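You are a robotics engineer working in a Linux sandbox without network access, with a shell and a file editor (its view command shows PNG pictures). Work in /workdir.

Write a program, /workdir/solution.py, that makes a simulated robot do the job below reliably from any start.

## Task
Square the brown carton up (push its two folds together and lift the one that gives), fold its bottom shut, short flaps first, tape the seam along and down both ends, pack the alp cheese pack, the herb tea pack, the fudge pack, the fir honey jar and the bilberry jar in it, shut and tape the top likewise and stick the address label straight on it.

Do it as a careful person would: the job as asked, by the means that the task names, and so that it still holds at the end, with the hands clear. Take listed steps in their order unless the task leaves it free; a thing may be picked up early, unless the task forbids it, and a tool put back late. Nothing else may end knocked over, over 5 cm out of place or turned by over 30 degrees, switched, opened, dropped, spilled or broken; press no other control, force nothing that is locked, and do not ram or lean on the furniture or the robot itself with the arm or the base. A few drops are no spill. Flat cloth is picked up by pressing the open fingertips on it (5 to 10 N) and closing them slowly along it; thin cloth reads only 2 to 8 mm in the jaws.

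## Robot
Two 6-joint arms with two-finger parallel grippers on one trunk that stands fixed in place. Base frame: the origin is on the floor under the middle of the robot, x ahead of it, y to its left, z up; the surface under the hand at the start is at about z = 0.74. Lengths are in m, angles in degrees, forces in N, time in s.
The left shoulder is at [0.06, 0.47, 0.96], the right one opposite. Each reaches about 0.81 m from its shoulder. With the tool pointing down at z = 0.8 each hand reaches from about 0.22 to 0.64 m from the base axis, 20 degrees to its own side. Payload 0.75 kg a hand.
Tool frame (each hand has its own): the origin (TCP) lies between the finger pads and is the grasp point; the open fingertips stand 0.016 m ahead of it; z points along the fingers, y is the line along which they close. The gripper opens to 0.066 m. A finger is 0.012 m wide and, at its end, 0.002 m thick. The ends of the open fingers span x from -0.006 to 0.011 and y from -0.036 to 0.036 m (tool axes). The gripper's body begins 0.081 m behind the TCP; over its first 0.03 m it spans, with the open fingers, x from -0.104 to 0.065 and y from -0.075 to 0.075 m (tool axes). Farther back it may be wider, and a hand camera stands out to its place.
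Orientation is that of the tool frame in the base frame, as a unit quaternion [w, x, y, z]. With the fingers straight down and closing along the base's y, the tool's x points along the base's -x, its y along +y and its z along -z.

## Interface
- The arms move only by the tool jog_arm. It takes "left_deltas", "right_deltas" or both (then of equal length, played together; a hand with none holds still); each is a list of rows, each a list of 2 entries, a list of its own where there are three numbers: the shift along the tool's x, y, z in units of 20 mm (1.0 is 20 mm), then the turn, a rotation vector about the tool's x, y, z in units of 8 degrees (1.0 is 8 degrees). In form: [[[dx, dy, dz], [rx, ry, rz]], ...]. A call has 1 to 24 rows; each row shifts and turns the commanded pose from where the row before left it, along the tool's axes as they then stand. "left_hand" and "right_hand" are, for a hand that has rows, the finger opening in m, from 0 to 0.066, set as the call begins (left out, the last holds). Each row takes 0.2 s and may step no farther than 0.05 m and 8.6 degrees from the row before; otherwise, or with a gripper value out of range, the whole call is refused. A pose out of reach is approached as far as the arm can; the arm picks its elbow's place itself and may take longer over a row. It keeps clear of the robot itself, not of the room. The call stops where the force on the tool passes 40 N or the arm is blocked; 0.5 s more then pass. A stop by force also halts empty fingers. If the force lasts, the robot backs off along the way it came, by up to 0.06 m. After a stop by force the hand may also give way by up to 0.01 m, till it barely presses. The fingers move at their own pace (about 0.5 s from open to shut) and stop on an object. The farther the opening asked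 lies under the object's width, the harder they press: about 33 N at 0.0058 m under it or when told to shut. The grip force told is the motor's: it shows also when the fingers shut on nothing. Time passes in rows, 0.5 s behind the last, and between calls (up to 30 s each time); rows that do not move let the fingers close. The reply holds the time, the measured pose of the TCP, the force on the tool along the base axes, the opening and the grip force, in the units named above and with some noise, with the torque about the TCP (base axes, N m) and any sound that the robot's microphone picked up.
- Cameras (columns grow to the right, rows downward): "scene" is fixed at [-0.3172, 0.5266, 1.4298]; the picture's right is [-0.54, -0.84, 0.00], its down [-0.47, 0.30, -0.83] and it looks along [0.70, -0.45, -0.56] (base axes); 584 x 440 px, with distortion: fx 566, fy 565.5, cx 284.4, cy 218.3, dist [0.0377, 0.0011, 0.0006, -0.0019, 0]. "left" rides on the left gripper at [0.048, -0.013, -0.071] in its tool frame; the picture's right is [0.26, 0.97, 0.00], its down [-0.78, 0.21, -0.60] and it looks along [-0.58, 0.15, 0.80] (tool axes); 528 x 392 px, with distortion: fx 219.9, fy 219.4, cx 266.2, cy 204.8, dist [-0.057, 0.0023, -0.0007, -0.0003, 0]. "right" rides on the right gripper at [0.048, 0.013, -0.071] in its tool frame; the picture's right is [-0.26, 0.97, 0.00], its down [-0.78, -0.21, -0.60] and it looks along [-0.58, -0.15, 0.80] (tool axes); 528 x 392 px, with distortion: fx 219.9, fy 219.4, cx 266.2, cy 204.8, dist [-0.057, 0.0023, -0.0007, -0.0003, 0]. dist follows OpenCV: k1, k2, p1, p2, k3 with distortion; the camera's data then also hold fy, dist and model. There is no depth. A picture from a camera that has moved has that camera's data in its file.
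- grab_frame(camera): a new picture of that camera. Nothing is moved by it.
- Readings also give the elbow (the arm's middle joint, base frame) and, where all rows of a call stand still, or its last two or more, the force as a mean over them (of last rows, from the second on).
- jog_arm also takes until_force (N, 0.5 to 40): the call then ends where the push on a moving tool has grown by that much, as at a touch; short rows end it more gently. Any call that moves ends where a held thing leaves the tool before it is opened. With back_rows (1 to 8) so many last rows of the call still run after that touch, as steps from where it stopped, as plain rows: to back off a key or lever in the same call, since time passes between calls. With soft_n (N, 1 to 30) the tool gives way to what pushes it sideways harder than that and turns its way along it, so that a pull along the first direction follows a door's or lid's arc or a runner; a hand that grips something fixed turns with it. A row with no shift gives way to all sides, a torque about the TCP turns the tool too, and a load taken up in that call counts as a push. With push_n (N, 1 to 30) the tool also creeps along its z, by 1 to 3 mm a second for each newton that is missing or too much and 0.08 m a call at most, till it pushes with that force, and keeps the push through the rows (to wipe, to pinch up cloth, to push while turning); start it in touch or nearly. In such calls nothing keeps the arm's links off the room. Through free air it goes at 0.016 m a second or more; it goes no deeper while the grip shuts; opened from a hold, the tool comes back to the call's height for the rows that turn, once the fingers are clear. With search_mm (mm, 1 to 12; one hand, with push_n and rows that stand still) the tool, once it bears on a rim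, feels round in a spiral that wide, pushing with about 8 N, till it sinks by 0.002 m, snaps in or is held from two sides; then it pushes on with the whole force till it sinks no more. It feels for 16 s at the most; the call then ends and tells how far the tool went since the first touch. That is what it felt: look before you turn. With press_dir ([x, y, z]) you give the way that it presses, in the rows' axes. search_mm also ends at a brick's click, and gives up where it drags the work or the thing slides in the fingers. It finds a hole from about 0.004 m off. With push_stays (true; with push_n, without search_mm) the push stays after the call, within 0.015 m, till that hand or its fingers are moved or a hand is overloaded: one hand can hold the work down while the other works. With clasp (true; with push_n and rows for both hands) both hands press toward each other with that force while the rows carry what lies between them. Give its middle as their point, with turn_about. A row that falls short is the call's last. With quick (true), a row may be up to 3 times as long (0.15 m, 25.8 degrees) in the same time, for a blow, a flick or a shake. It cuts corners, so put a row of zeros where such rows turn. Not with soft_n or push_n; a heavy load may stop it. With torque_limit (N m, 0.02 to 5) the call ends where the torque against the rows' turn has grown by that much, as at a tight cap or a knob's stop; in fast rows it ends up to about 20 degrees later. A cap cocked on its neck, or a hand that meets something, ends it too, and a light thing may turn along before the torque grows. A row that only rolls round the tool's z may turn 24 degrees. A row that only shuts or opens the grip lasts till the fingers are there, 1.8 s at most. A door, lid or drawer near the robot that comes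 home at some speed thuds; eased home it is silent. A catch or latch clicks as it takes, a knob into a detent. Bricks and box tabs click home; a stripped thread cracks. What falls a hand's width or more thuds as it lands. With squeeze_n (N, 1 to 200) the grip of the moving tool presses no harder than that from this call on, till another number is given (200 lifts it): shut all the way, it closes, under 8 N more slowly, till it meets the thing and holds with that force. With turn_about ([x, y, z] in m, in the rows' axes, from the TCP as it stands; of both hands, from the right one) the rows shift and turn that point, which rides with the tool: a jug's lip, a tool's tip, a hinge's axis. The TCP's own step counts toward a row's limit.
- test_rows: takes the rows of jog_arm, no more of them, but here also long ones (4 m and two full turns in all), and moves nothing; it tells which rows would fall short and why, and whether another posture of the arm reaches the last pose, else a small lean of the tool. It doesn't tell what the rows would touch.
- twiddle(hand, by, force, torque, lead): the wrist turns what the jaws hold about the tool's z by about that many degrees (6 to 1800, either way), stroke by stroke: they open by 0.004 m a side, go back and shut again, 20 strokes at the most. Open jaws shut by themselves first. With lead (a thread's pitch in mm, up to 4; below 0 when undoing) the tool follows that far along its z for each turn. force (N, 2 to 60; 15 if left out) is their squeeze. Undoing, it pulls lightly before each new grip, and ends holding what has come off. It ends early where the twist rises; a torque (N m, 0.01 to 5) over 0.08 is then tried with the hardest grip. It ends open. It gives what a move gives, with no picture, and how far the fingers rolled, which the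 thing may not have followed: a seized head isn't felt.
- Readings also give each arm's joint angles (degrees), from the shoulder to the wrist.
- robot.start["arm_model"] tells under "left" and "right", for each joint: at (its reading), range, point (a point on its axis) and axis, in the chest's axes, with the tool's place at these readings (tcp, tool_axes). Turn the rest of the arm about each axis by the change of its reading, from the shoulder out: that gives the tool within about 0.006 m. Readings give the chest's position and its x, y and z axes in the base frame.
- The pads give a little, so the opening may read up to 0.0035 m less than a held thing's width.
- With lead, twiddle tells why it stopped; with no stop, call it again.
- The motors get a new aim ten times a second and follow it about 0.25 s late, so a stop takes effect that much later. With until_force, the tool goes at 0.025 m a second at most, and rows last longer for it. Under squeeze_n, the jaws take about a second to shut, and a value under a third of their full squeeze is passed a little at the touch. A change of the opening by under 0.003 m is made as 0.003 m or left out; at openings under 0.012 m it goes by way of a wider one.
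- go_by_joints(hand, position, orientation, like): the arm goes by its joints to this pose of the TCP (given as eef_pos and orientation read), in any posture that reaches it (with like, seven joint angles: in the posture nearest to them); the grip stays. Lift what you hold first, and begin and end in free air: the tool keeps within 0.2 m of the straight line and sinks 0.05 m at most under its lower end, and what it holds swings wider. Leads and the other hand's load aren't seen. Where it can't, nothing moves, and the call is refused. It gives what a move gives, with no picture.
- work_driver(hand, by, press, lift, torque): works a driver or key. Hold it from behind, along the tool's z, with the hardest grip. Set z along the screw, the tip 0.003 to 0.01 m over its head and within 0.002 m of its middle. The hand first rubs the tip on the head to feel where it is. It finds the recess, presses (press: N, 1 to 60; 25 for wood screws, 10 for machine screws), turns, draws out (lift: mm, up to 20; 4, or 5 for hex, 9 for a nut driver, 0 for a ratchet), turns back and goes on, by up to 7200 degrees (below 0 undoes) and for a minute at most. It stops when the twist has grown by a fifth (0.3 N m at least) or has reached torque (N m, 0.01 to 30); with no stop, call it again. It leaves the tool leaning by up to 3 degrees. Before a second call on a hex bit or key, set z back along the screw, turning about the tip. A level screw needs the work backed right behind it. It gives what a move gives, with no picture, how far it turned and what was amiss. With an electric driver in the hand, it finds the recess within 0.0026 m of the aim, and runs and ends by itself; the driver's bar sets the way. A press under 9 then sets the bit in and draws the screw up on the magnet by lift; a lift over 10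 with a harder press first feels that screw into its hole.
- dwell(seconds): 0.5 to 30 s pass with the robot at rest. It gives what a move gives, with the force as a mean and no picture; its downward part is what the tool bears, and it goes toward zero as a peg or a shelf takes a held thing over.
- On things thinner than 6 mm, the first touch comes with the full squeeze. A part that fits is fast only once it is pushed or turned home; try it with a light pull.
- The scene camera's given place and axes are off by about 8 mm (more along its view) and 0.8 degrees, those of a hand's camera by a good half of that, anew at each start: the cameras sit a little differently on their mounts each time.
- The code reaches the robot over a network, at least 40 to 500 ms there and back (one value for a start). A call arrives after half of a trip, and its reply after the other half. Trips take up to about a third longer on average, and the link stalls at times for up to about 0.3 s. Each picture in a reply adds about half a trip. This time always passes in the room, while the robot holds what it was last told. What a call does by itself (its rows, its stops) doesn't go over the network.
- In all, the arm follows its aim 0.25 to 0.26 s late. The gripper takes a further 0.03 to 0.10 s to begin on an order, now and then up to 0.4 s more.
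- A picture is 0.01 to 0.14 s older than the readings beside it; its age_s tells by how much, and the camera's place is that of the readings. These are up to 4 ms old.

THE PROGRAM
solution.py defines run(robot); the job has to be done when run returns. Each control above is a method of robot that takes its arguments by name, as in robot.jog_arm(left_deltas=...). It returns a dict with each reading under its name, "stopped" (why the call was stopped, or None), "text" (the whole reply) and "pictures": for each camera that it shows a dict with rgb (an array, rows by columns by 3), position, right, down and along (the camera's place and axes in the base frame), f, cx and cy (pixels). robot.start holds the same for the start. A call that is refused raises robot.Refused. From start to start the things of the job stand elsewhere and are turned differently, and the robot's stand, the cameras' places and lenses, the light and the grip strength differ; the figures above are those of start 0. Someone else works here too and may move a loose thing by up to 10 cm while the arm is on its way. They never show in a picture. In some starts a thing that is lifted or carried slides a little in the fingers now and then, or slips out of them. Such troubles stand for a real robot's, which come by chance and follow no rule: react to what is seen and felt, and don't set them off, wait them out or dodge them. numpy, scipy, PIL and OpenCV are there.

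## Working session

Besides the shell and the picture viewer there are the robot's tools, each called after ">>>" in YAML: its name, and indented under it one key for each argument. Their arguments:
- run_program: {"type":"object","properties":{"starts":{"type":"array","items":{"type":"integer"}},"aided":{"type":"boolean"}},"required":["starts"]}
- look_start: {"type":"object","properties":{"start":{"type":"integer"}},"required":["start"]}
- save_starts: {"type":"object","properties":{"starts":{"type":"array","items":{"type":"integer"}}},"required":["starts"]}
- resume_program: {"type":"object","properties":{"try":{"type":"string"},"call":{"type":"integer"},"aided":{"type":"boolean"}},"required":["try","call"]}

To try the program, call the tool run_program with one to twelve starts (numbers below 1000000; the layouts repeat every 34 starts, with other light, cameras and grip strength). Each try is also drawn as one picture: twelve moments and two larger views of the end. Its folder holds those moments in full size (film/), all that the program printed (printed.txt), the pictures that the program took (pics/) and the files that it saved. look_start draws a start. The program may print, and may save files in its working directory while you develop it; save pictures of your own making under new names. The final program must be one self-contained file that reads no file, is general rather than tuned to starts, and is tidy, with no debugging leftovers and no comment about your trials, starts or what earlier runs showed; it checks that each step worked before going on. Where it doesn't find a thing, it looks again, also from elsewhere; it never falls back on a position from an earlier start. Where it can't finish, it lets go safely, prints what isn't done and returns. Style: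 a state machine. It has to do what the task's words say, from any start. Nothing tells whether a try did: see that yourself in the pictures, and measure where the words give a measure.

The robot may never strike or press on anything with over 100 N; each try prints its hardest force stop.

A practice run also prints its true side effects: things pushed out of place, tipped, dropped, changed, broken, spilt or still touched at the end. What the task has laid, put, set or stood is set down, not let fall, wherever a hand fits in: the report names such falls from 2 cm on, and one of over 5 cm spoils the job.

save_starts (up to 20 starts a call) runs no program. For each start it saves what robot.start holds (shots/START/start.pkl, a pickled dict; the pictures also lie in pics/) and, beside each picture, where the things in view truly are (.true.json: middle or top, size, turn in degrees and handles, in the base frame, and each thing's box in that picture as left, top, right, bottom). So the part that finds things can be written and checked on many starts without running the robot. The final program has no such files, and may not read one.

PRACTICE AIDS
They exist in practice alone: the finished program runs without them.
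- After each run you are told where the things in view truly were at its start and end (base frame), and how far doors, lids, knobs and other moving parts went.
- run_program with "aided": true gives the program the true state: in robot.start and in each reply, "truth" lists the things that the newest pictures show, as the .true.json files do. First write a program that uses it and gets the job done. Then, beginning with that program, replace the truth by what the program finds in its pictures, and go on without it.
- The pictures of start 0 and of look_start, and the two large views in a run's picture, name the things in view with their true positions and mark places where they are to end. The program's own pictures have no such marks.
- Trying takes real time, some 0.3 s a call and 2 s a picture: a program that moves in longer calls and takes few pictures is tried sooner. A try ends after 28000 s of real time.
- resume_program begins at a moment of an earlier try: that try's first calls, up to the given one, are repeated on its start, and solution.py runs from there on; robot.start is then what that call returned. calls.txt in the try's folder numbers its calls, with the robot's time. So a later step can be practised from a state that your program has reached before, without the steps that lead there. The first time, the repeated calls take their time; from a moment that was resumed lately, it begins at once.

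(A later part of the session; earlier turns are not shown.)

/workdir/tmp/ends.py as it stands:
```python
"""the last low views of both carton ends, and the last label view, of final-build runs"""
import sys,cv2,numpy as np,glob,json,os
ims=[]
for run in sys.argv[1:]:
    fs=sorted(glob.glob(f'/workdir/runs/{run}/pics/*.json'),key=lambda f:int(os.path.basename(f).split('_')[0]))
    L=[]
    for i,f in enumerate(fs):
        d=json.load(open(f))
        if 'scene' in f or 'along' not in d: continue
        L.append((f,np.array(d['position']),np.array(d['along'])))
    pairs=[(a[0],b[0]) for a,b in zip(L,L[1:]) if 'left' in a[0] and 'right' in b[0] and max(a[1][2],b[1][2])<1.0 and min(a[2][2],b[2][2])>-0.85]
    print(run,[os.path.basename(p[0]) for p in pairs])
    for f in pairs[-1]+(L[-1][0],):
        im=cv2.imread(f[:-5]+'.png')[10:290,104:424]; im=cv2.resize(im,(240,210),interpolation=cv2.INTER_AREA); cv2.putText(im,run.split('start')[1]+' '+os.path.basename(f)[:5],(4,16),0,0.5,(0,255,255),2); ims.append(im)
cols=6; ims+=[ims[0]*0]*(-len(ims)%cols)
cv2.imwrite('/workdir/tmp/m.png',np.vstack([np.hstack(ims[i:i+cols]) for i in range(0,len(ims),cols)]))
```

```bash
cd /workdir; cat src/p7_pack.py
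```

```text
# ---------------------------------------------------------------- turning over and packing

CLASP = 13
TURNING = vec(0.37, -0.03, 0.97)
FLOOR = -HINGES[0] + BOARD / 2
# Where the goods go: along and across the seam, their turn, and tilts of the hand that are easy there.
# They stand staggered, which leaves room for the fingers.
SLOTS = {"alp cheese pack": (-0.068, -0.026, 0, (-30, -18, 18, 30)), "herb tea pack": (0.07, -0.031, 90, (-24, -12, 0, 12)),
         "fudge pack": (0.008, 0.037, 90, (-18, -6, 6)), "fir honey jar": (-0.062, 0.044, 0, (-30, -18, 18)),
         "bilberry jar": (0.07, 0.05, 0, (-30, -12, 12))}
TILTS = range(-36, 37, 6)
RIGHTING = (-54, -45, -36, 36, 45, 54)      # the tilts from its axis at which a toppled jar can be taken and stood up
SPLAYED = -46               # where the top flaps rest once they are bent outward
PACKING = Carton(on_table(*TOP_PLACE) @ pose(SITTING * Z), upper=np.full(4, float(SPLAYED)))


def clasping(frame, arm, pitch, height, back, swing, roll):
    """The open hand with one of the carton's upright corners between its fingertips."""
    slant = (52 if arm.name == "left" else 45) + swing
    outward, across = heading(-slant), heading(90 - slant)
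    point = vec(END, -SIDE, height) + (back - OPEN / 2 * sin(2 * slant)) * outward + OPEN / 2 * cos(2 * slant) * across
    axes = spin(across, pitch) @ axes_from(-outward, -across) @ spin(Z, roll)
    return frame @ pose(axes=spin(Z, 90 + 90 * arm.mirror)) @ at_tip(point, axes)


def diagonal(frame):
    """The direction from the corner that the right hand clasps to that of the left."""
    return frame[:3, :3] @ unit(vec(END, -SIDE, 0))


def gripping(thing, turn, tilt, lean=0):
    """The hand across a thing, in that thing's frame. It tilts along the thing and leans across it."""
    height = thing.high[2] / 2 if thing.toppled else thing.high[2] - 0.011
    return pose(height * Z, spin(Z, turn) @ spin(Y, tilt) @ spin(X, lean) @ DOWN) @ pose(-0.009 * Z)


def taking(thing, place, grasp):
    """The hand over a thing at a place on the table, and round it."""
    return [shifted(thing.frame_at(place) @ grasp, up * Z) for up in (0.06, 0)]


def turns_of(thing):
    """The turns that leave a thing's outline as it is."""
    return range(0, 360, 15 if thing.is_jar else 180)


class Pack(Shut):
    """The steps from the taped bottom to the filled carton."""

    turned = None           # the carton as it is to stand once it is turned over
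    packed = 0              # how many of the goods are in it
    taken = None            # the thing in the left hand
    grasp = None            # the hand's frame in that of the thing

    def lead_clasped(self, legs, height):
        """Clasps two corners of the carton, leads it along some legs and lets go.

        Each leg is a list of the carton's frames, each with the share of its full slope that a hand has there.
        """
        body, stages = self.body, [stage for leg in legs for stage in leg]

        def hand(arm, stage, pitch, *option, back=0.0):
            return clasping(stage[0], arm, pitch * stage[1], height, back, *option)

        def ranking(arm):
            return self.ranked(arm, lambda *option: [hand(arm, stages[0], *option, back=0.05)]
                               + [hand(arm, stage, *option) for stage in stages] + [hand(arm, stages[-1], *option, back=0.05)],
                               itertools.product((35, 22, 48), (0, -8, 8), ROLLS),
                               self.blocks(carton=False), lambda pitch, swing, _: abs(pitch - 35) / 50 + abs(swing) / 20, gap=OPEN)

        def hands(leg, back=0.0):
            return {arm: [hand(arm, stage, *option, back=back) for stage in leg] for arm, option in chosen.items()}

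        def squeeze(stage, force):
            return {arm: arm.mirror * force * diagonal(stage[0]) for arm in self.arms}

        chosen = self.choose_pair(*map(ranking, self.arms), (OPEN, OPEN), lambda left, right: abs(left[0] - right[0]) / 50)
        starts = {arm: way[0] for arm, way in hands(stages[:1], 0.02).items()}
        self.approach(starts, dict.fromkeys(starts, OPEN), {arm: -0.04 * start[:3, 2] for arm, start in starts.items()},
                      self.confirm_carton)
        body.move(hands(stages[:1]), rows=8, rest=2, push=squeeze(stages[0], CLASP))
        for leg in legs:
            slack = sum((arm.where - arm.target)[:3, 3] @ unit(arm.push) for arm in self.arms)
            say('slack', round(slack, 4), true_box())
            if slack > 0.014:
                raise Trouble("the carton is not between the hands")
            body.move(hands(leg), step=0.015, turn=5, push=squeeze(leg[-1], CLASP))
        body.move(hands(stages[-1:], 0.005), rows=6, push=squeeze(stages[-1], 0))
        body.move(hands(stages[-1:], 0.05), step=0.015)

    def slide(self, goal):
        """Slides the standing carton to another frame."""
        start = self.carton.frame
        frames = between(shifted(start, 0.004 * Z), shifted(goal, 0.004 * Z), np.linspace(0, 1, 5))
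        self.lead_clasped([[(start, -1)] + [(frame, -1) for frame in frames] + [(shifted(goal, -0.003 * Z), -1)]], 0.015)
        self.carton.frame = goal
        self.inspect(0.02, (1, 6, 1, 6))

    def draw(self, goal):
        """Draws the standing carton to another frame by one of its upright flaps."""
        start = self.carton.frame
        turned = pose(start[:3, 3] + 0.3 * (goal - start)[:3, 3], goal[:3, :3])
        self.carry_carton([start, *between(shifted(start, 0.002 * Z), shifted(turned, 0.002 * Z), np.linspace(0, 1, 6)), goal, goal])
        self.carton.frame = goal

    def bring_back(self):
        """After a mishap, brings the carton back if it has been pushed far, and names the state to go on with."""
        if self.attempt < 2:
            self.inspect(0.03, 8)
            start, goal = self.carton.frame, self.work_place()
            if np.linalg.norm((start - goal)[:2, 3]) > 0.045 or abs(turn_between(start, goal)[2]) > 25:
                (self.draw if abs(self.carton.upper[1]) < 8 else self.slide)(goal)
        return self.task

    def place_for_taping(self):
        """Slides the carton back to its place, should it have got out of the tape gun's reach, or too close to something."""
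        self.inspect(0.02, (1, 6, 1, 6), SHUT)
        frames = self.carton.frame, self.work_place()
        now, there = self.taping_costs(frames) + self.standing_costs(frames) + crowding(footprints(frames), gun_room(self.gun))
        say('place costs', round(now, 2), round(there, 2))
        if now > max(0.7, there + 0.3) and self.attempt < 3:
            self.slide(frames[1])

    def tidy_gun(self):
        """Brings the tape gun back to where it belongs if it lies too far off, and first makes room for it."""
        for _ in range(3):
            off = np.linalg.inv(self.gun_home.block.frame) @ self.gun.block.frame
            say('gun off', off[:2, 3], azimuth(off[:3, 0]))
            if np.linalg.norm(off[:2, 3]) < 0.04 and abs(azimuth(off[:3, 0])) < 26:
                return
            self.find_gun()
            start = self.carton.frame
            shifts = vec(*itertools.product(np.arange(-2, 7) / 100, np.arange(0, 13) / 100, [0]))
            frames = [shifted(start, shift) for shift in shifts]
            outlines, costs = footprints(frames), self.standing_costs(frames) + [effort(shift) for shift in shifts]
            gun, costs = min(((gun, costs + cost + crowding(outlines, gun_room(gun))) for gun, cost in self.homes()),
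                             key=lambda home: home[1].min())
            if shifts[costs.argmin()].any():
                self.slide(frames[costs.argmin()])
            self.shift_gun(gun.place)
        raise Trouble("the tape gun does not stay where it is put")

    def turning_place(self):
        """A point on the table round which the carton can turn without meeting anything."""
        points = vec(*itertools.product(np.arange(35, 45) / 100, np.arange(-10, 9) / 100, [TABLE + 0.005]))
        clear = np.min([block.distance(points) for block in self.blocks(carton=False)], 0) - np.hypot(END, SIDE)
        return points[np.argmin(np.linalg.norm(points[:, :2] - (0.37, -0.02), axis=1) + 3 * np.maximum(0.025 - clear, 0)
                                + 9 * np.maximum(self.edge + 0.08 - points[:, 0], 0)), :2]

    def turn_over(self):
        """Lifts the carton by two opposite corners and turns it about the line between them."""
        self.inspect(0.02, 2)
        start, end = self.carton.frame, vec(*self.turning_place(), TABLE + SITTING)
        middle, yaw = TURNING + (end - TURNING) * (0.6, 0.6, 0), 90 - azimuth(diagonal(start))
        rising = [(pose(start[:3, 3] + (middle - start[:3, 3]) * (k * k, k * k, k), spin(Z, yaw * k * k) @ start[:3, :3]), k / 2 - 1)
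                  for k in np.linspace(0, 1, 5)]
        turning = [(pose(middle, spin(Y, angle) @ rising[-1][0][:3, :3]), -cos(angle) / 2) for angle in range(15, 181, 15)]
        axes = turning[-1][0][:3, :3]
        sinking = [(pose(end + (middle - end) * (k * k, k * k, k) - 0.002 * Z, axes), 1 - k / 2) for k in (0.7, 0.4, 0.1, 0)]
        self.turned = Carton(pose(end, axes @ spin(X, 180)), lower=np.full(4, 90.0))
        self.lead_clasped([rising[:2], rising[2:], turning, sinking], -0.02)
        self.carton = self.turned
        self.inspect(0.02)
        self.upright, self.turned = True, None

    def find_turned(self):
        """After a mishap, finds out which way up the carton stands, and names the state to go on with."""
        centre = self.carton.frame[:2, 3]
        guesses = [("turn_over", Carton(on_table(*centre, yaw) @ pose(STANDING * Z), upper=np.full(4, 90.0))) for yaw in (90, 150)]
        guesses += [("align", self.turned)] if self.turned else []
        state, self.carton = self.likeliest(guesses)
        self.upright = state == "align"
        return state

    def align(self):
        """Brings the open carton to where it is to be packed and taped."""
        for _ in range(3):
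            self.inspect(0.02)
            start, goal = self.carton.frame, self.work_place()
            if np.linalg.norm((start - goal)[:2, 3]) < 0.012 and abs(turn_between(start, goal)[2]) < 5:
                return
            self.draw(goal)
        raise Trouble("the carton does not stay where it is put")

    def splay(self):
        """Bends the top flaps outward, out of the hand's way."""
        if self.attempt:
            self.measure_flaps(0, 1, 2, 3)
        for first, flaps in (1, {self.left: 3, self.right: 1}), (0, {self.left: 0, self.right: 2}):
            angles = self.carton.upper[first::2]
            if max(angles) > -30:
                stages = [(angle, 0.068) for angle in np.linspace(max(angles) + 4, -88, 10)]
                self.push_flaps({arm: (flap, stages) for arm, flap in flaps.items()}, 1, 10)
                self.carton.upper[first::2] = SPLAYED
        self.measure_flaps(0, 1, 2, 3)
        if max(self.carton.upper) > -30:
            raise Trouble("a flap still stands in the way")

    def slot(self, thing, turn=0, skew=0):
        """The frame in which a thing is let go in the carton. It may be skewed, to stand on one edge."""
        along, across, yaw, _ = SLOTS[thing.name]
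        rest = pose((along, across, FLOOR + 0.02 + thing.high[1] * abs(sin(skew))), spin(Z, yaw + turn) @ spin(X, skew))
        return self.carton.frame @ rest @ pose(-0.02 * Z)

    def ways_in(self, thing, grasp):
        """The ranked ways to put a thing into its slot. The flaps give way, so they count as splayed farther."""
        def way(turn, skew):
            return [shifted(self.slot(thing, turn, skew) @ grasp, up * Z) for up in (0.125, 0.05, 0.004)]

        blocks = replace(self.carton, upper=self.carton.upper - 15).panel_blocks[:8]
        blocks += [Block.spanning(other.low, other.high, self.slot(other)) for other in self.goods[:self.packed]]
        return self.ranked(self.left, way, itertools.product(turns_of(thing), (0, -6, 6, -12, 12)), blocks,
                           lambda _, skew: abs(skew) / 30, gap=2 * thing.high[1] + 0.008, touching=self.taken is thing)

    def taking_cost(self, thing, place):
        """How hard it will be to take a thing from a place, once the open carton stands ready."""
        blocks = self.blocks(thing, carton=False) + [Block(block.frame, block.half + 0.008) for block in PACKING.blocks]
        tilts = RIGHTING if thing.toppled else SLOTS[thing.name][3]
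        ways = [taking(thing, place, gripping(thing, turn, tilt)) for turn in turns_of(thing) for tilt in tilts]
        return self.rate(self.left, ways, blocks, gap=OPEN, touching=self.taken is thing)[0].min()

    def take(self, thing, slants, dislike):
        """Takes up a thing with the left hand, at the easiest of some slants."""
        body, left = self.body, self.left
        carton = replace(self.carton, upper=self.carton.upper - 15).blocks if self.carton else []
        grip = self.choose(left, lambda *grip: taking(thing, thing.place, gripping(thing, *grip)),
                           [(turn, *slant) for turn in turns_of(thing) for slant in slants], self.blocks(thing, carton=False) + carton,
                           lambda _, *slant: dislike(*slant), gap=OPEN, touching=False)
        say(thing.name, grip)
        self.grasp = gripping(thing, *grip)
        above, goal = taking(thing, thing.place, self.grasp)
        self.approach({left: goal}, {left: OPEN}, {left: 0.06 * Z}, lambda: self.confirm_thing(thing), 0.012)
        body.grip(left, 0, squeeze_n=thing.squeeze)
        body.stay(left, rows=3)
        self.hold_thing(thing)
        self.check_grip()
        body.move({left: shifted(above, 0.02 * Z)}, step=0.012)

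    def put_aside(self):
        """Sets the thing in the left hand down on the table, at the nearest free place from which it is easy to take.

        A toppled jar is stood up if it is held from the side of its lid. Otherwise it is laid so that it can be.
        """
        body, left, thing = self.body, self.left, self.taken
        thing.toppled = thing.toppled and -self.grasp[2, 2] < cos(max(RIGHTING) + 1)
        blocks = self.blocks()
        points = [vec(x, y, TABLE + 0.005) for x in np.arange(max(self.edge + 0.07, 0.28), 0.56, 0.025)
                  for y in np.arange(0.22, 0.53, 0.025)]
        clear = {tuple(point[:2]): room(point, blocks) for point in points}
        points = sorted(clear, key=lambda point: np.linalg.norm(point - left.tip[:2]) + 8 * max(0.11 - clear[point], 0))
        places = [(*point, yaw) for point in points[:40] if clear[point] > 0.06 for yaw in range(0, 360, 30)]
        place = self.choose(left, lambda *place: taking(thing, place, self.grasp), places, blocks,
                            lambda *place: 4 * self.taking_cost(thing, place) + points.index(place[:2]) / 60,
                            gap=OPEN, touching=True)
        above, goal = taking(thing, place, self.grasp)
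        say('aside', thing.name, np.round(place, 2), self.taking_cost(thing, place))
        self.approach({left: shifted(goal, 0.003 * Z)}, {}, {left: 0.06 * Z}, self.check_grip, 0.008)
        self.check_grip()
        body.grip(left, OPEN, squeeze_n=200)
        thing.place = vec(*place)
        self.loose.append(thing)
        self.hold_thing(None)
        body.move({left: above})

    def shift_thing(self, thing):
        if thing.toppled:
            self.take(thing, [(side * tilt, 0) for side in (-1, 1) for tilt in range(36, 136, 9)],
                      lambda tilt, _: 0 if tilt in RIGHTING else 1.5 + abs(abs(tilt) - 90) / 60)
        else:
            self.take(thing, list(itertools.product(range(-42, 43, 6), (0, -8, 8, -16, 16))),
                      lambda tilt, lean: abs(tilt) / 60 + abs(lean) / 20)
        self.put_aside()

    def find_goods(self, thing):
        """Takes a close look at one of the goods. After a mishap a jar may lie on its side, and is then stood up."""
        for _ in range(5):
            if not (thing.is_jar and (thing.slipped or self.attempt) and self.lies_toppled(thing)):
                return self.find_thing(thing, self.left)
            self.shift_thing(thing)
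        raise Trouble(f"the {thing.name} does not stay upright")

    def gather(self):
        """While the table is still flat, moves the goods that would be hard to take once the open carton stands there."""
        def awkward(thing):
            return self.taking_cost(thing, thing.place) > 1.3

        if self.taken:
            self.put_aside()
        for thing in self.goods:
            if (thing.slipped or awkward(thing)) and self.attempt < 3:
                self.find_goods(thing)
                if awkward(thing):
                    self.shift_thing(thing)

    def pick(self):
        """Takes up the next of the goods at a tilt that also suits its slot. Failing that, it is moved to a better place."""
        thing = self.goods[self.packed]
        if self.taken:
            self.put_aside()
        self.find_goods(thing)
        costs = {}
        for tilt in TILTS:
            with suppress(Trouble):
                costs[tilt, 0] = self.ways_in(thing, gripping(thing, 0, tilt))[0][0]
        try:
            self.take(thing, costs, lambda tilt, _: costs[tilt, 0] + abs(tilt) / 100)
        except NoWay:
            self.shift_thing(thing)
            raise

    def hold_thing(self, thing):
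        """Notes that the left hand holds a thing, or nothing any more."""
        self.taken = thing
        if thing is None:
            return self.left.hold()
        reach = thing.high[0] - thing.high[1]
        self.left.hold(np.linalg.inv(self.grasp), vec(*[(x, 0, thing.high[2] / 2, 0.031) for x in (-reach, 0, reach)]),
                       1.5, 130 if thing.toppled else 40)
        self.loose.remove(thing)

    def holds_thing(self):
        """Whether the opening is the thing's width, or the height of a pack that has fallen on its side."""
        sizes = vec(2 * self.taken.high[1], self.taken.high[2])[:1 + self.taken.slipped]
        return np.abs(self.body.opening(self.left) + 0.001 - sizes).min() < 0.005

    def check_grip(self):
        if not self.holds_thing():
            raise Trouble(f"the {self.taken.name} is not in the hand")

    def lose_thing(self):
        """Notes that the thing has slipped out of the hand: into the carton, or else to be sought below it."""
        self.taken.place[:2], self.taken.slipped = self.left.tip[:2], True
        if self.upright and np.all(np.abs(within(self.carton.frame, self.left.tip)[:2]) < (END - 0.015, SIDE - 0.015)):
            self.packed += 1
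        else:
            self.loose.append(self.taken)
        self.hold_thing(None)

    def put(self):
        """Sets the thing in the left hand down in its slot."""
        body, left, thing = self.body, self.left, self.taken
        if thing is None:
            return self.after_packing()
        self.check_grip()
        self.inspect(flaps=3)
        self.travel({self.right: RESTING})
        goal = shifted(self.slot(thing, *self.ways_in(thing, self.grasp)[0][1]) @ self.grasp, 0.004 * Z)
        self.approach({left: shifted(goal, 0.062 * Z)}, {}, {left: 0.06 * Z}, self.confirm_carton)
        self.check_grip()
        body.trim(left)
        idle = body.force(left)[2]
        body.move({left: goal}, step=0.008, rest=2)
        say('lag', ((left.where - left.target)[:3, 3] * 1000).round(), body.force(left))
        if 1000 * (left.where - left.target)[2, 3] + body.force(left)[2] - idle > 17:
            raise Trouble(f"the {thing.name} does not go down into its slot")
        self.check_grip()
        body.grip(left, 2 * thing.high[1] + 0.008, squeeze_n=200)
        self.hold_thing(None)
        self.packed += 1
        body.move({left: [shifted(goal, 0.11 * Z), left.drawn_in(shifted(goal, 0.15 * Z))]}, step=0.015)
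        say('put', thing.name, true_thing(self, thing))
        return self.after_packing()

    def after_packing(self):
        return "pick" if self.packed < len(self.goods) else "fold_short_flaps"
```

```bash
cd /workdir; ls runs/111_start220/pics | grep png | sort -n | sed -n 18,44p | tr '\n' ' '; cat tmp/tl.py; sed -n 60,80p runs/111_start220/calls.txt | tr '\n' ';'; grep -n "fudge" runs/*/printed.txt | grep -E "start(16|50|84|118|152|186)/" | grep -v "thing " | cut -c1-200 | tail -12
```

```text
029_left.png 030_right.png 035_left.png 036_right.png 037_scene.png 039_left.png 040_right.png 043_left.png 044_right.png 047_left.png 048_right.png 049_scene.png 052_left.png 053_scene.png 055_left.png 056_right.png 058_scene.png 072_left.png 074_scene.png 081_left.png 082_scene.png 089_left.png 090_scene.png 097_right.png 098_scene.png 100_left.png 101_right.png import sys,cv2,numpy as np,glob
run=sys.argv[1]; cols=int(sys.argv[2]); sc=float(sys.argv[3]); ims=[]
for n in sys.argv[4:]:
    f=glob.glob(f'/workdir/runs/{run}/pics/{int(n):03d}_*.png')[0]
    im=cv2.resize(cv2.imread(f),(int(528*sc),int(392*sc)),interpolation=cv2.INTER_AREA); cv2.putText(im,n,(4,16),0,0.55,(0,255,255),2); ims.append(im)
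ims+=[ims[0]*0]*(-len(ims)%cols)
cv2.imwrite('/workdir/tmp/m.png',np.vstack([np.hstack(ims[i:i+cols]) for i in range(0,len(ims),cols)]))
60 117.9 s jog_arm;61 119.2 s jog_arm;62 120.6 s jog_arm;63 122.3 s jog_arm;64 122.8 s grab_frame;65 123.4 s grab_frame;66 125.7 s jog_arm;67 127.1 s jog_arm;68 128.4 s jog_arm;69 129.7 s jog_arm;70 131.3 s jog_arm;71 131.7 s grab_frame;72 132.3 s grab_frame;73 134.6 s jog_arm;74 135.9 s jog_arm;75 137.2 s jog_arm;76 138.6 s jog_arm;77 140.8 s jog_arm;78 141.2 s grab_frame;79 141.9 s grab_frame;80 145.8 s jog_arm;runs/103_start186/printed.txt:16:[75 113s] fudge pack (0, 0, -16)
runs/103_start186/printed.txt:17:[79 116s] confirm fudge pack [-0.001 0 ] 0.85 204
runs/103_start186/printed.txt:22:[93 136s] fudge pack (0, 0, -16)
runs/103_start186/printed.txt:23:[97 138s] confirm fudge pack [-0 0] 0.85 210
runs/103_start186/printed.txt:28:[110 156s] fudge pack (0, 0, -16)
runs/103_start186/printed.txt:29:[114 159s] confirm fudge pack [-0.001 0 ] 0.84 220
runs/103_start186/printed.txt:34:[128 178s] fudge pack (0, 0, -16)
runs/103_start186/printed.txt:35:[132 180s] confirm fudge pack [-0.001 -0 ] 0.85 210
runs/103_start186/printed.txt:36:[136 189s] aside fudge pack [0.54 0.52 300 ] 0.0
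runs/103_start186/printed.txt:184:[549 872s] fudge pack (0, 12, 0)
runs/103_start186/printed.txt:185:[553 874s] confirm fudge pack [-0 -0] 0.79 154
runs/103_start186/printed.txt:190:[577 912s] put fudge pack [6 30 -37] yaw 90 box [403 -53 797] 154 {'tilt': 0, 'foot_top_z': [0.744, 0.776]}
```

```bash
cd /workdir; python3 tmp/ends.py 111_start{212,213,214,215,216,217,218,219,221,222,223} | cut -c1-120
```

```text
111_start212 ['012_left.json', '027_left.json', '040_left.json', '079_left.json', '092_left.json', '113_left.json', '322
111_start213 ['013_left.json', '029_left.json', '042_left.json', '073_left.json', '092_left.json', '299_left.json', '539
111_start214 ['013_left.json', '029_left.json', '043_left.json', '075_left.json', '097_left.json', '319_left.json', '592
111_start215 ['012_left.json', '028_left.json', '041_left.json', '092_left.json', '138_left.json', '364_left.json', '605
111_start216 ['013_left.json', '029_left.json', '042_left.json', '062_left.json', '082_left.json', '311_left.json', '557
111_start217 ['015_left.json', '031_left.json', '044_left.json', '061_left.json', '264_left.json', '510_left.json', '613
111_start218 ['014_left.json', '030_left.json', '043_left.json', '073_left.json', '093_left.json', '302_left.json', '571
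111_start219 ['012_left.json', '028_left.json', '041_left.json', '072_left.json', '091_left.json', '306_left.json', '598
111_start221 ['015_left.json', '031_left.json', '045_left.json', '076_left.json', '096_left.json', '308_left.json', '550
111_start222 ['014_left.json', '030_left.json', '043_left.json', '060_left.json', '081_left.json', '293_left.json', '544
111_start223 ['014_left.json', '030_left.json', '043_left.json', '075_left.json', '095_left.json', '340_left.json', '597
```

View /workdir/tmp/m.png

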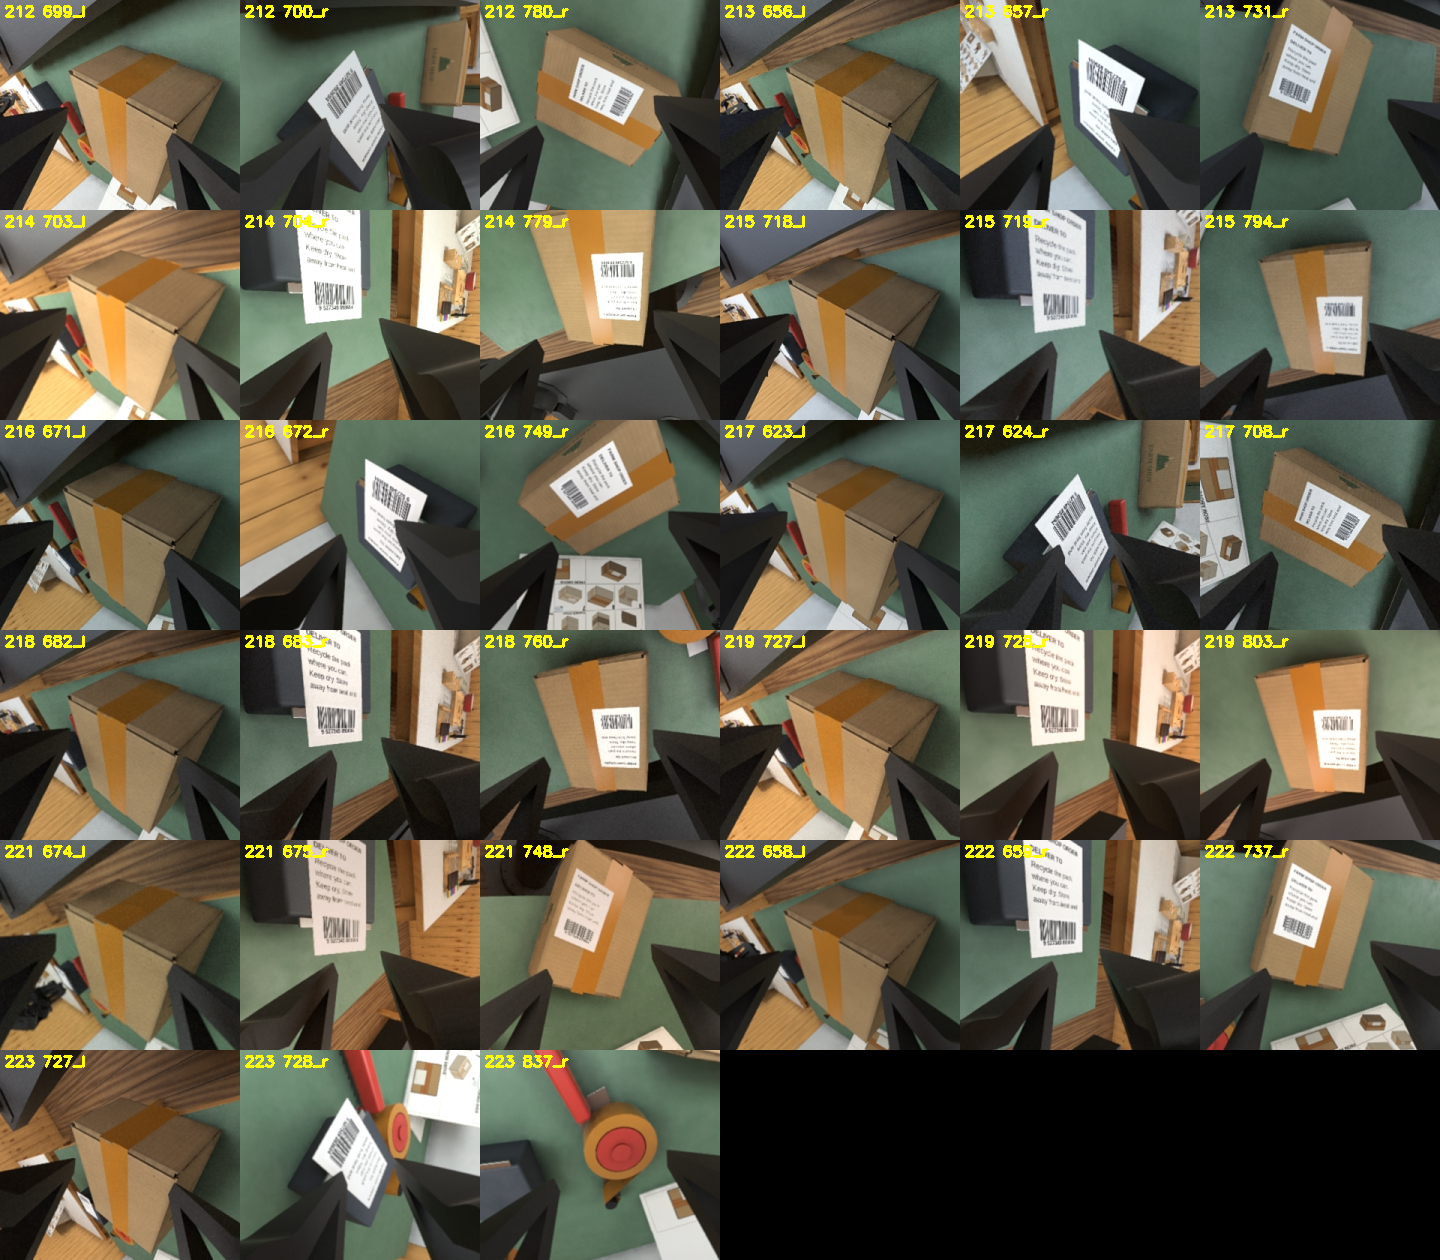

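```bash
cd /workdir; sed -n 8,40p runs/103_start186/printed.txt | cut -c1-200; python3 tmp/tl.py 111_start220 3 0.8 47 52 55 58 72 74; ls runs | grep -E "start(16|50|84|118|152|186)$"
```

```text
[54 90s] gather
[57 91s] thing fudge pack [0.623 0.193 71.673] ([0.626, 0.19, 0.756], -109.0)
[57 91s] fudge pack (0, 0, -16)
[61 94s] confirm fudge pack [-0.001 0 ] 0.83 176
While trying to bring the goods within easy reach: the arm stopped: stopped in row 4 (left hand): the held thing left the tool; the commanded pose is now the measured one.
[67 104s] TROUBLE [('gather', 2595), ('shift_thing', 2572), ('take', 2539)]
[72 112s] gather
[75 113s] thing fudge pack [0.627 0.191 71.865] ([0.63, 0.188, 0.756], -109.0)
[75 113s] fudge pack (0, 0, -16)
[79 116s] confirm fudge pack [-0.001 0 ] 0.85 204
While trying to bring the goods within easy reach: the arm stopped: stopped in row 5 (left hand): the held thing left the tool; the commanded pose is now the measured one.
[85 126s] TROUBLE [('gather', 2595), ('shift_thing', 2572), ('take', 2539)]
[90 134s] gather
[93 136s] thing fudge pack [0.629 0.19 72.498] ([0.633, 0.187, 0.756], -109.0)
[93 136s] fudge pack (0, 0, -16)
[97 138s] confirm fudge pack [-0 0] 0.85 210
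While trying to bring the goods within easy reach: the arm stopped: stopped in row 4 (left hand): the held thing left the tool; the commanded pose is now the measured one.
[103 149s] TROUBLE [('gather', 2595), ('shift_thing', 2572), ('take', 2539)]
[107 155s] gather
[110 156s] thing fudge pack [0.633 0.189 72.113] ([0.636, 0.186, 0.756], -109.0)
[110 156s] fudge pack (0, 0, -16)
[114 159s] confirm fudge pack [-0.001 0 ] 0.84 220
While trying to bring the goods within easy reach: the arm stopped: stopped in row 4 (left hand): the held thing left the tool; the commanded pose is now the measured one.
[120 169s] TROUBLE [('gather', 2595), ('shift_thing', 2572), ('take', 2539)]
[125 176s] gather
[128 178s] thing fudge pack [0.635 0.188 72.133] ([0.638, 0.184, 0.756], -109.0)
[128 178s] fudge pack (0, 0, -16)
[132 180s] confirm fudge pack [-0.001 -0 ] 0.85 210
[136 189s] aside fudge pack [0.54 0.52 300 ] 0.0
[143 206s] make_room
[146 208s] thing tape gun [0.743 -0.401 -1.862] ([0.595, -0.347, 0.769], -2.0)
[150 212s] flat [0.444 -0.083 9.75 ] 0.65
[150 212s] box [0.445 -0.082 0.747] az 100 sh 3 [0 -1 -1 0] sup 0.91 | true [0.442 -0.092 0.739] az 99 up -0.28 bW178 lW2
071_start16
095_start118
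103_start186
```

View /workdir/tmp/m.png

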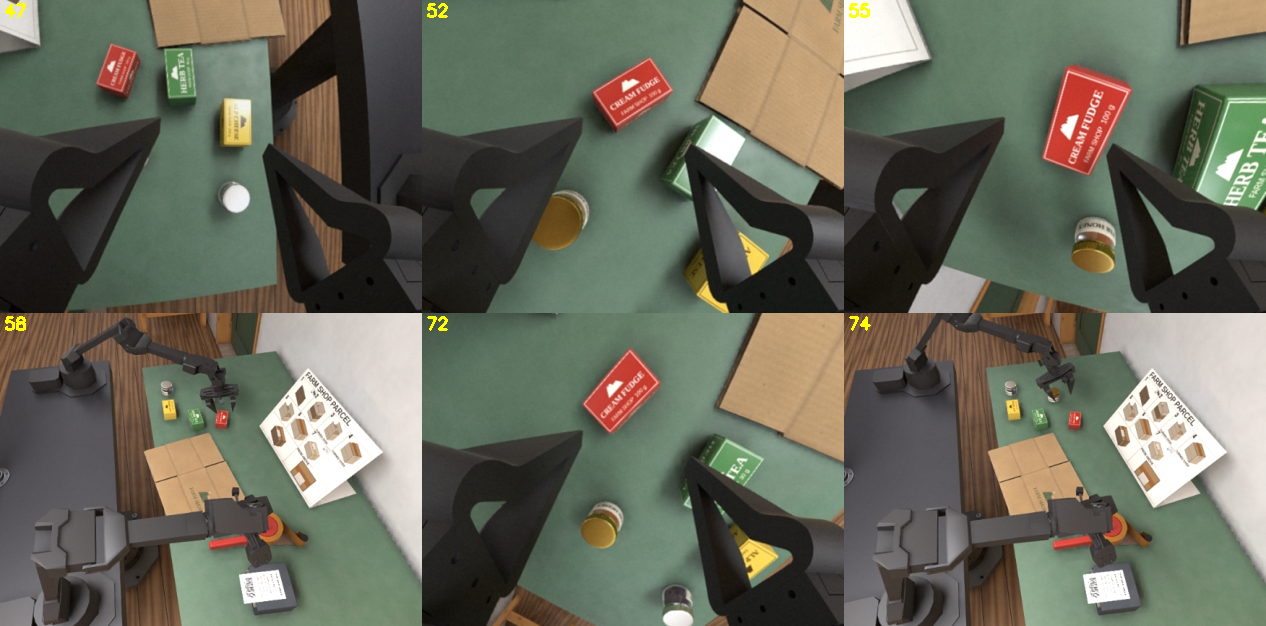

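```bash
cd /workdir; cat src/p4_cell.py
```

```text
# ---------------------------------------------------------------- the workplace

# Joint angles from which either hand's camera looks over its half of the table.
SURVEY = vec((90, 14, 128, -104, 63, -80), (81, -3, 118, -69, 50, -117), (73, 2, 128, -50, 52, 11),
             (70, 0, 114, -16, 56, 21), (15, 0, 106, 6, 97, 0), (11, 2, 107, -22, 80, -89),
             (25, 38, 62, 15, 105, -79), (38, 29, 54, 31, 87, 115), (14, 25, 84, 57, 78, 101),
             (8, 25, 107, 83, 65, 94), (0, 19, 83, 33, 86, 72))
UNSEEN = [Block.spanning((-1, -1, 0), (1, 1, 0.85)), Block.spanning((0.57, -0.35, 0), (1, 0.35, 0.95)),
          Block.spanning((0.63, -0.35, 0), (1, 0.35, 1.07))]
RESTING = vec(15, -15, 110, 0, 85, 15)


class Cell:
    """The robot and what it knows about the things on its table."""

    def __init__(self, robot):
        self.robot = robot
        self.body = Body(robot)
        self.left, self.right = self.arms = self.body.arms
        self.cameras = {name: Camera(name, arm) for name, arm in
                        (("left", self.left), ("right", self.right), ("scene", None))}
        self.fields = {arm: View(self.cameras[arm.name], robot.start["pictures"][arm.name], [arm], [OPEN]) for arm in self.arms}
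        self.goods, self.gun, self.label = goods(), tape_gun(), address_label()
        self.loose = []             # the things that stand on the table
        self.fixed = UNSEEN
        self.edge = self.table = self.flat = self.carton = None
        self.attempt = 0            # how often the step in hand has failed
        self.held = None            # the tape gun's frame in that of the right hand, while that holds it

    def blocks(self, *but, carton=True):
        """What the arms have to keep clear of."""
        things = [block for thing in self.loose if thing not in but for block in thing.blocks]
        if carton and self.carton:
            things += self.carton.blocks
        elif carton and self.flat is not None:
            things.append(Block.spanning((-0.142, -0.205, 0), (0.142, 0.205, 0.013), on_table(*self.flat)))
        return self.fixed + things

    def hiders(self, sought=None):
        """What may stand between a camera and a thing, or else the carton."""
        shapes = [placed(thing.frame, cuboid(thing.low, thing.high) if thing is self.label else thing.shape)
                  for thing in self.loose if thing is not sought]
        if self.held is not None and sought is not self.gun:
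            shapes.append(placed(self.right.where @ self.held, GUN))
        if sought and self.carton:
            shapes.append(self.carton.shape)
        return np.concatenate(shapes) if shapes else ()

    def travel(self, goals, gaps=None):
        self.body.travel(goals, self.blocks(), gaps)

    def snap(self, *names):
        gaps = [self.body.opening(arm) for arm in self.arms]
        return [View(self.cameras[name], self.robot.grab_frame(camera=name)["pictures"][name], self.arms, gaps)
                for name in names]

    def rate(self, arm, ways, blocks, gap=None, touching=True, other=None):
        """For ways (lists of tool poses): a cost that grows as reach or room run short, and their joint angles."""
        ways = np.asarray(ways)
        q, margins = arm.joints(ways.reshape(-1, 4, 4))
        q, margins = q.reshape(len(ways), -1, 6), margins.reshape(len(ways), -1).min(1)
        swing = np.abs(np.diff(q, axis=1, prepend=q[:, :1])).max((1, 2))
        fine = (margins > 0) & (swing < 60)
        room = np.full(len(ways), -1.0)
        if fine.any():
            room[fine] = arm.clearance(q[fine].reshape(-1, 6), blocks, other, gap, touching).reshape(fine.sum(), -1).min(1)
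        costs = np.maximum(1 - margins / 12, 0) ** 2 + 2 * np.maximum(1 - room / 0.016, 0) ** 2
        for posture in arm.shunned:
            costs += 2 * np.maximum(1 - np.linalg.norm((q - posture) * JOINT_LEVER, axis=-1).min(1) / 0.08, 0)
        return np.where(fine & (room > -0.004), costs, np.inf), q

    def ranked(self, arm, way, options, blocks, dislike=lambda *option: 0, **conditions):
        """The options for which the arm can follow way(*option), the easiest first: cost, option, joint angles."""
        options = list(options)
        rated = zip(*self.rate(arm, [way(*option) for option in options], blocks, **conditions), options) if options else []
        ways = [(cost + dislike(*option) + 0.3 * np.linalg.norm((q[0] - arm.aim) * JOINT_LEVER), option, q)
                for cost, q, option in rated if np.isfinite(cost)]
        ways = sorted((entry for entry in ways if np.isfinite(entry[0])), key=lambda entry: entry[0])
        if not ways:
            raise NoWay(f"the {arm.name} arm has no way to get there")
        return ways

    def choose(self, *arguments, **conditions):
        return self.ranked(*arguments, **conditions)[0][1]

    def choose_pair(self, lefts, rights, gaps, dislike=lambda left, right: 0):
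        """Of the ranked options of both arms, the easiest two with which they keep clear of each other."""
        pairs = sorted(((a[0] + b[0] + dislike(a[1], b[1]), a, b) for a in lefts[:150] for b in rights[:300]),
                       key=lambda pair: pair[0])
        best, least = None, np.inf
        for cost, left, right in pairs[:4000]:
            if cost > least:
                break
            apart = self.left.apart(left[2], self.right.balls(right[2], gaps[1]), gaps[0]).min()
            cost += 3 * max(1 - apart / 0.03, 0) ** 2
            if apart > 0.005 and cost < least:
                best, least = {self.left: left[1], self.right: right[1]}, cost
        if not best:
            raise Trouble("the hands would be in each other's way")
        say(best.values(), round(least, 2))
        return best

    def vantage(self, arm, point, distance, azimuths, elevations=(40, 50, 60), other=None, sights=()):
        """A tool pose from which the hand's camera sees a point, and as many further sights as it can."""
        field = self.fields[arm]

        def way(toward, elevation, roll, farther, nod):
            ray = -cos(elevation) * heading(toward) - sin(elevation) * Z
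            sight = axes_from(vec(-nod, -0.26 * nod * arm.mirror, 0.97), Y)
            axes = axes_from(ray, heading(toward + 90)) @ spin(Z, roll) @ sight.T
            return [pose(point - distance * farther * ray - axes @ field.mount[:3, 3], axes)]

        def dislike(*option):
            shown = field.shows(within(way(*option)[0] @ field.mount, np.vstack([point, *sights])))
            return option[3] / 2 + 4 * np.mean(~shown)

        options = itertools.product(azimuths, elevations, range(0, 360, 45), (1, 1.2), (0.25, 0.42) if len(sights) else (0.25,))
        return way(*self.choose(arm, way, options, self.blocks(), dislike, gap=OPEN, touching=False, other=other))[0]

    def look(self, point, distance, azimuths, **options):
        """Pictures of a point from the scene camera and from the hands given, each from one of its azimuths."""
        goals, other = {}, None
        for arm in self.arms:
            if arm not in azimuths:
                other = arm.balls(arm.aim)
        for arm, choices in azimuths.items():
            goals[arm] = self.vantage(arm, point, distance, choices, other=other, **options)
            other = arm.balls(arm.joints(goals[arm])[0], OPEN)
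        self.travel(goals, {arm: OPEN for arm in goals})
        return self.snap(*(arm.name for arm in goals), "scene")

    def look_round(self, point, distance=0.33, **options):
        """Pictures of a point from either side. After trouble they are taken from elsewhere."""
        sides = vec(*((60, 80, 100, 120, 140), (110, 125, 140), (50, 65, 80, 95), (70, 90, 110, 130))[self.attempt])
        return self.look(point, distance + 0.012 * self.attempt,
                         {arm: -arm.mirror * sides for arm in self.arms if not len(arm.load)}, **options)

    def free_cells(self, thing, blocks, margin):
        """Where on the table a thing may be. The tape gun's place is that of its nose, which may lie close to anything."""
        free = self.table.copy()
        for block in blocks * (thing is not self.gun):
            free &= block.distance(GRID + (TABLE + 0.007) * Z) > margin
        return free

    def survey(self):
        """Looks over the whole table, learns the errors of arms and cameras, and finds everything."""
        views = []
        for k, q in enumerate(SURVEY + (0, 1, -1, 2)[self.attempt] * vec(4, 0, 0, 0, 0, 20)):
            self.travel({arm: q for arm in self.arms}, {arm: OPEN for arm in self.arms})
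            views += self.snap("left", "right", *["scene"] * (k % 3 == 1))
        for camera in self.cameras.values():
            balance(camera, views)
        *guess, score = spot(views, "card", "card", FLAT, range(-50, 51, 5), 0.03)
        result = calibrate(views, list(self.cameras.values()), guess)
        if score < 0.3 or result.support < 0.4:
            raise Trouble("the flat carton was not found")
        for arm in self.arms:
            arm.aim = arm.read + arm.offsets
        self.flat, (self.edge, self.table) = result.values[:3], table_top(views)
        leaflet = leaflet_block(views, self.flat[0] + 0.1)
        self.loose, doubtful = [], []
        for thing in self.goods[::-1] + [self.gun, self.label]:
            arm = self.left if thing in self.goods else self.right
            free = self.free_cells(thing, [leaflet] + self.blocks()[len(self.fixed):], 0.012)
            if not thing.find(views, free & (arm.mirror * (GRID[..., 1] - self.flat[1]) < 0), least=0.9):
                if not thing.find(views, free):
                    raise Trouble(f"the {thing.name} was not found")
                doubtful.append((thing, arm))
            self.loose.append(thing)
        self.fixed = [leaflet]
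        for thing, arm in doubtful:
            self.find_thing(thing, arm)

    def find_lying(self):
        """Finds the carton as it lies on one of its walls, flat or opened by any angle."""
        centre = self.carton.frame[:3, 3] if self.carton else on_table(*self.flat)[:3, 3]
        views, best = self.look_round(centre, 0.36), 0.5
        for shear in ([self.carton.shear] if self.carton else []) + [0, 6, 20, 45, 70]:
            if shear:
                guess = Carton(lying((*centre[:2], self.flat[2]), shear), shear).sought(views)
                carton, result = guess.found(views, self.hiders(), 0.015, 6, 8, 1)
                carton, result = carton.found(views, self.hiders(), 0.008, 3, 4, 1)
                carton, flat = carton if carton.shear > 8 else None, flat_of(carton)
            else:
                *guess, _ = spot(views, "card", "card", FLAT, self.flat[2] + np.arange(-40, 41, 5), 0.03, near(centre, 0.25))
                result = fit(views, lambda values: placed(on_table(*values), FLAT), "card", guess, (0.02, 0.02, 5), 0.025,
                             hiders=self.hiders())
                carton, flat = None, result.values
                say('flat', flat, round(result.support, 2))
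            if result.support > best:
                best, self.carton, self.flat = result.support, carton, flat
            if best > 0.75:
                break
        if best == 0.5:
            raise Trouble("the carton was not found")

    def find_carton(self, views, shift=0.015, turn=6, shear=3, flaps=3, uppers=()):
        """Brings what is known of the opened carton up to date, given how far it may be off and how its flaps may stand."""
        guesses = [replace(self.carton, upper=upper) for upper in uppers] or [self.carton]
        fits = [guess.found(views, self.hiders(), shift, turn, shear, flaps) for guess in guesses]
        for wide in True, False:
            carton, result = max(fits, key=lambda pair: pair[1].support)
            if result.support < 0.75:
                fits.append((self.carton.sought(views) if wide else carton).found(views, self.hiders(), 0.015, 6, shear, flaps))
        carton, result = max(fits, key=lambda pair: pair[1].support)
        if result.support < 0.52:
            raise Trouble("the carton does not show where it should be")
        self.carton = carton

    def likeliest(self, guesses):
        """Of some named guesses at how the carton stands, the one that a fresh look bears out best."""
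        views = self.look_round(vec(*self.carton.frame[:2, 3], TABLE + 0.1), 0.4)
        fits = [(name, *guess.sought(views).found(views, self.hiders(), 0.015, 6, 8, 5)) for name, guess in guesses]
        name, carton, result = max(fits, key=lambda entry: entry[2].support)
        if result.support < 0.55:
            raise Trouble("the carton does not stand or lie in a way that can be worked with")
        return name, carton

    def inspect(self, shift=0.012, flaps=6, uppers=()):
        """Looks at the standing carton from both sides."""
        views = self.look_round(self.carton.frame[:3, 3] + 0.04 * Z, sights=self.carton.rims)
        self.find_carton(views, shift, 400 * shift, 4, flaps, uppers)
        return views

    def measure_flaps(self, *flaps):
        """Looks at the standing carton and seeks some of its flaps, which may have come to rest at any angle."""
        views = self.inspect(0.02, (5, 8, 5, 8))
        for flap in flaps:
            self.carton.upper[flap] = self.carton.flap_angle(views, flap, np.arange(-64, 75 if flap % 2 else 110, 3))
        say('flaps', self.carton.upper)
        self.find_carton(views, 0.005, 2, 2, (0, 8, 0, 8))

    def confirm(self, name, shape, colour, thing=None):
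        """Checks, from where the hands are, that a thing still is where it was seen."""
        result = fit(self.snap("left", "right", "scene"), lambda values: placed(pose((*values, 0)), shape), colour,
                     (0, 0), (0.003, 0.003), 0.012, hiders=self.hiders(thing))
        say('confirm', name, result.values, round(result.support, 2), result.marks)
        if result.marks > 20 and result.support < 0.3 - 0.08 * self.attempt:
            raise Trouble(f"the {name} has been moved")

    def look_at(self, centre, arm, distance, twice=False):
        """Pictures of a point from steeply above, and if wanted from one side as well."""
        toward = azimuth(arm.shoulder - centre)
        views = self.look(centre, distance, {arm: toward + vec(-40, 0, 40)}, elevations=(65, 80))
        if twice:
            with suppress(NoWay):
                views += self.look(centre, distance, {arm: toward + vec(-100, 100)})[:1]
        return views

    def cells_round(self, thing, radius):
        """Where a thing may be, near the place at which it was last seen."""
        blocks = self.blocks(thing, carton=False) + (self.carton.blocks[:1] if self.carton else [])
        return self.free_cells(thing, blocks, 0) & near(thing.place, radius)

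    def find_thing(self, thing, arm, distance=0.22):
        """Takes a close look at a thing. If it doesn't show plainly, wider ones follow, and then the hand's half of the table."""
        def shows(views, radius, least):
            return thing.find(views, self.cells_round(thing, radius), self.hiders(thing), least)

        def shows_closely():
            return shows(self.look_at(thing.centre, arm, distance)[:1], 0.02, 0.95)

        if shows_closely():
            return
        views, last = [], thing.place
        half = [vec(x, -arm.mirror * y, TABLE) for x, y in ((0.35, 0.2), (0.35, 0.45), (0.55, 0.45), (0.55, 0.2))]
        for points, farther, radius, least in ([thing.centre], 1.5, 0.14, 0.8), ([thing.centre], 1.7, 0.3, 0.8), (half, 1.6, 2, 0.55):
            for point in points:
                with suppress(NoWay):
                    views += self.look_at(point, arm, (distance + 0.01 * self.attempt) * farther, twice=len(points) == 1)
            if views and shows(views, radius, least):
                if np.linalg.norm((thing.place - last)[:2]) > 0.02:
                    shows_closely()
                return
        raise Trouble(f"the {thing.name} was not found")

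    def lies_toppled(self, jar):
        """Looks whether a jar lies on its side."""
        views = self.look_at(jar.centre, self.left, 0.33, twice=True)
        return (jar.find_toppled(views, self.cells_round(jar, 0.14 + 0.04 * self.attempt), self.hiders(jar))
                and jar.find_toppled(views + self.look_at(jar.centre, self.left, 0.22)[:1], self.cells_round(jar, 0.03),
                                     self.hiders(jar)))

    def confirm_carton(self):
        self.confirm("carton", self.carton.shape if self.carton else placed(on_table(*self.flat), FLAT), "card")

    def confirm_thing(self, thing):
        self.confirm(thing.name, placed(thing.frame, thing.shape), thing.outline, thing)

    def approach(self, goals, gaps, backs, check=None, step=0.015):
        """Travels to points short of the goals by the given shifts, makes a last check, then goes straight in."""
        def short_of(arm):
            poses = [shifted(goals[arm], share * backs[arm]) for share in (1, 0.75, 0.5)]
            return next((hand for hand in poses if arm.joints(hand)[1] > -2), poses[0])

        self.travel({arm: short_of(arm) for arm in goals}, gaps)
        if check:
            check()
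        self.body.trim(*goals, tolerance=0.003)
        self.body.move({arm: [shifted(goal, short * unit(backs[arm])) for short in (0.012, 0.006, 0.002, 0)]
                        for arm, goal in goals.items()}, step=step)
```

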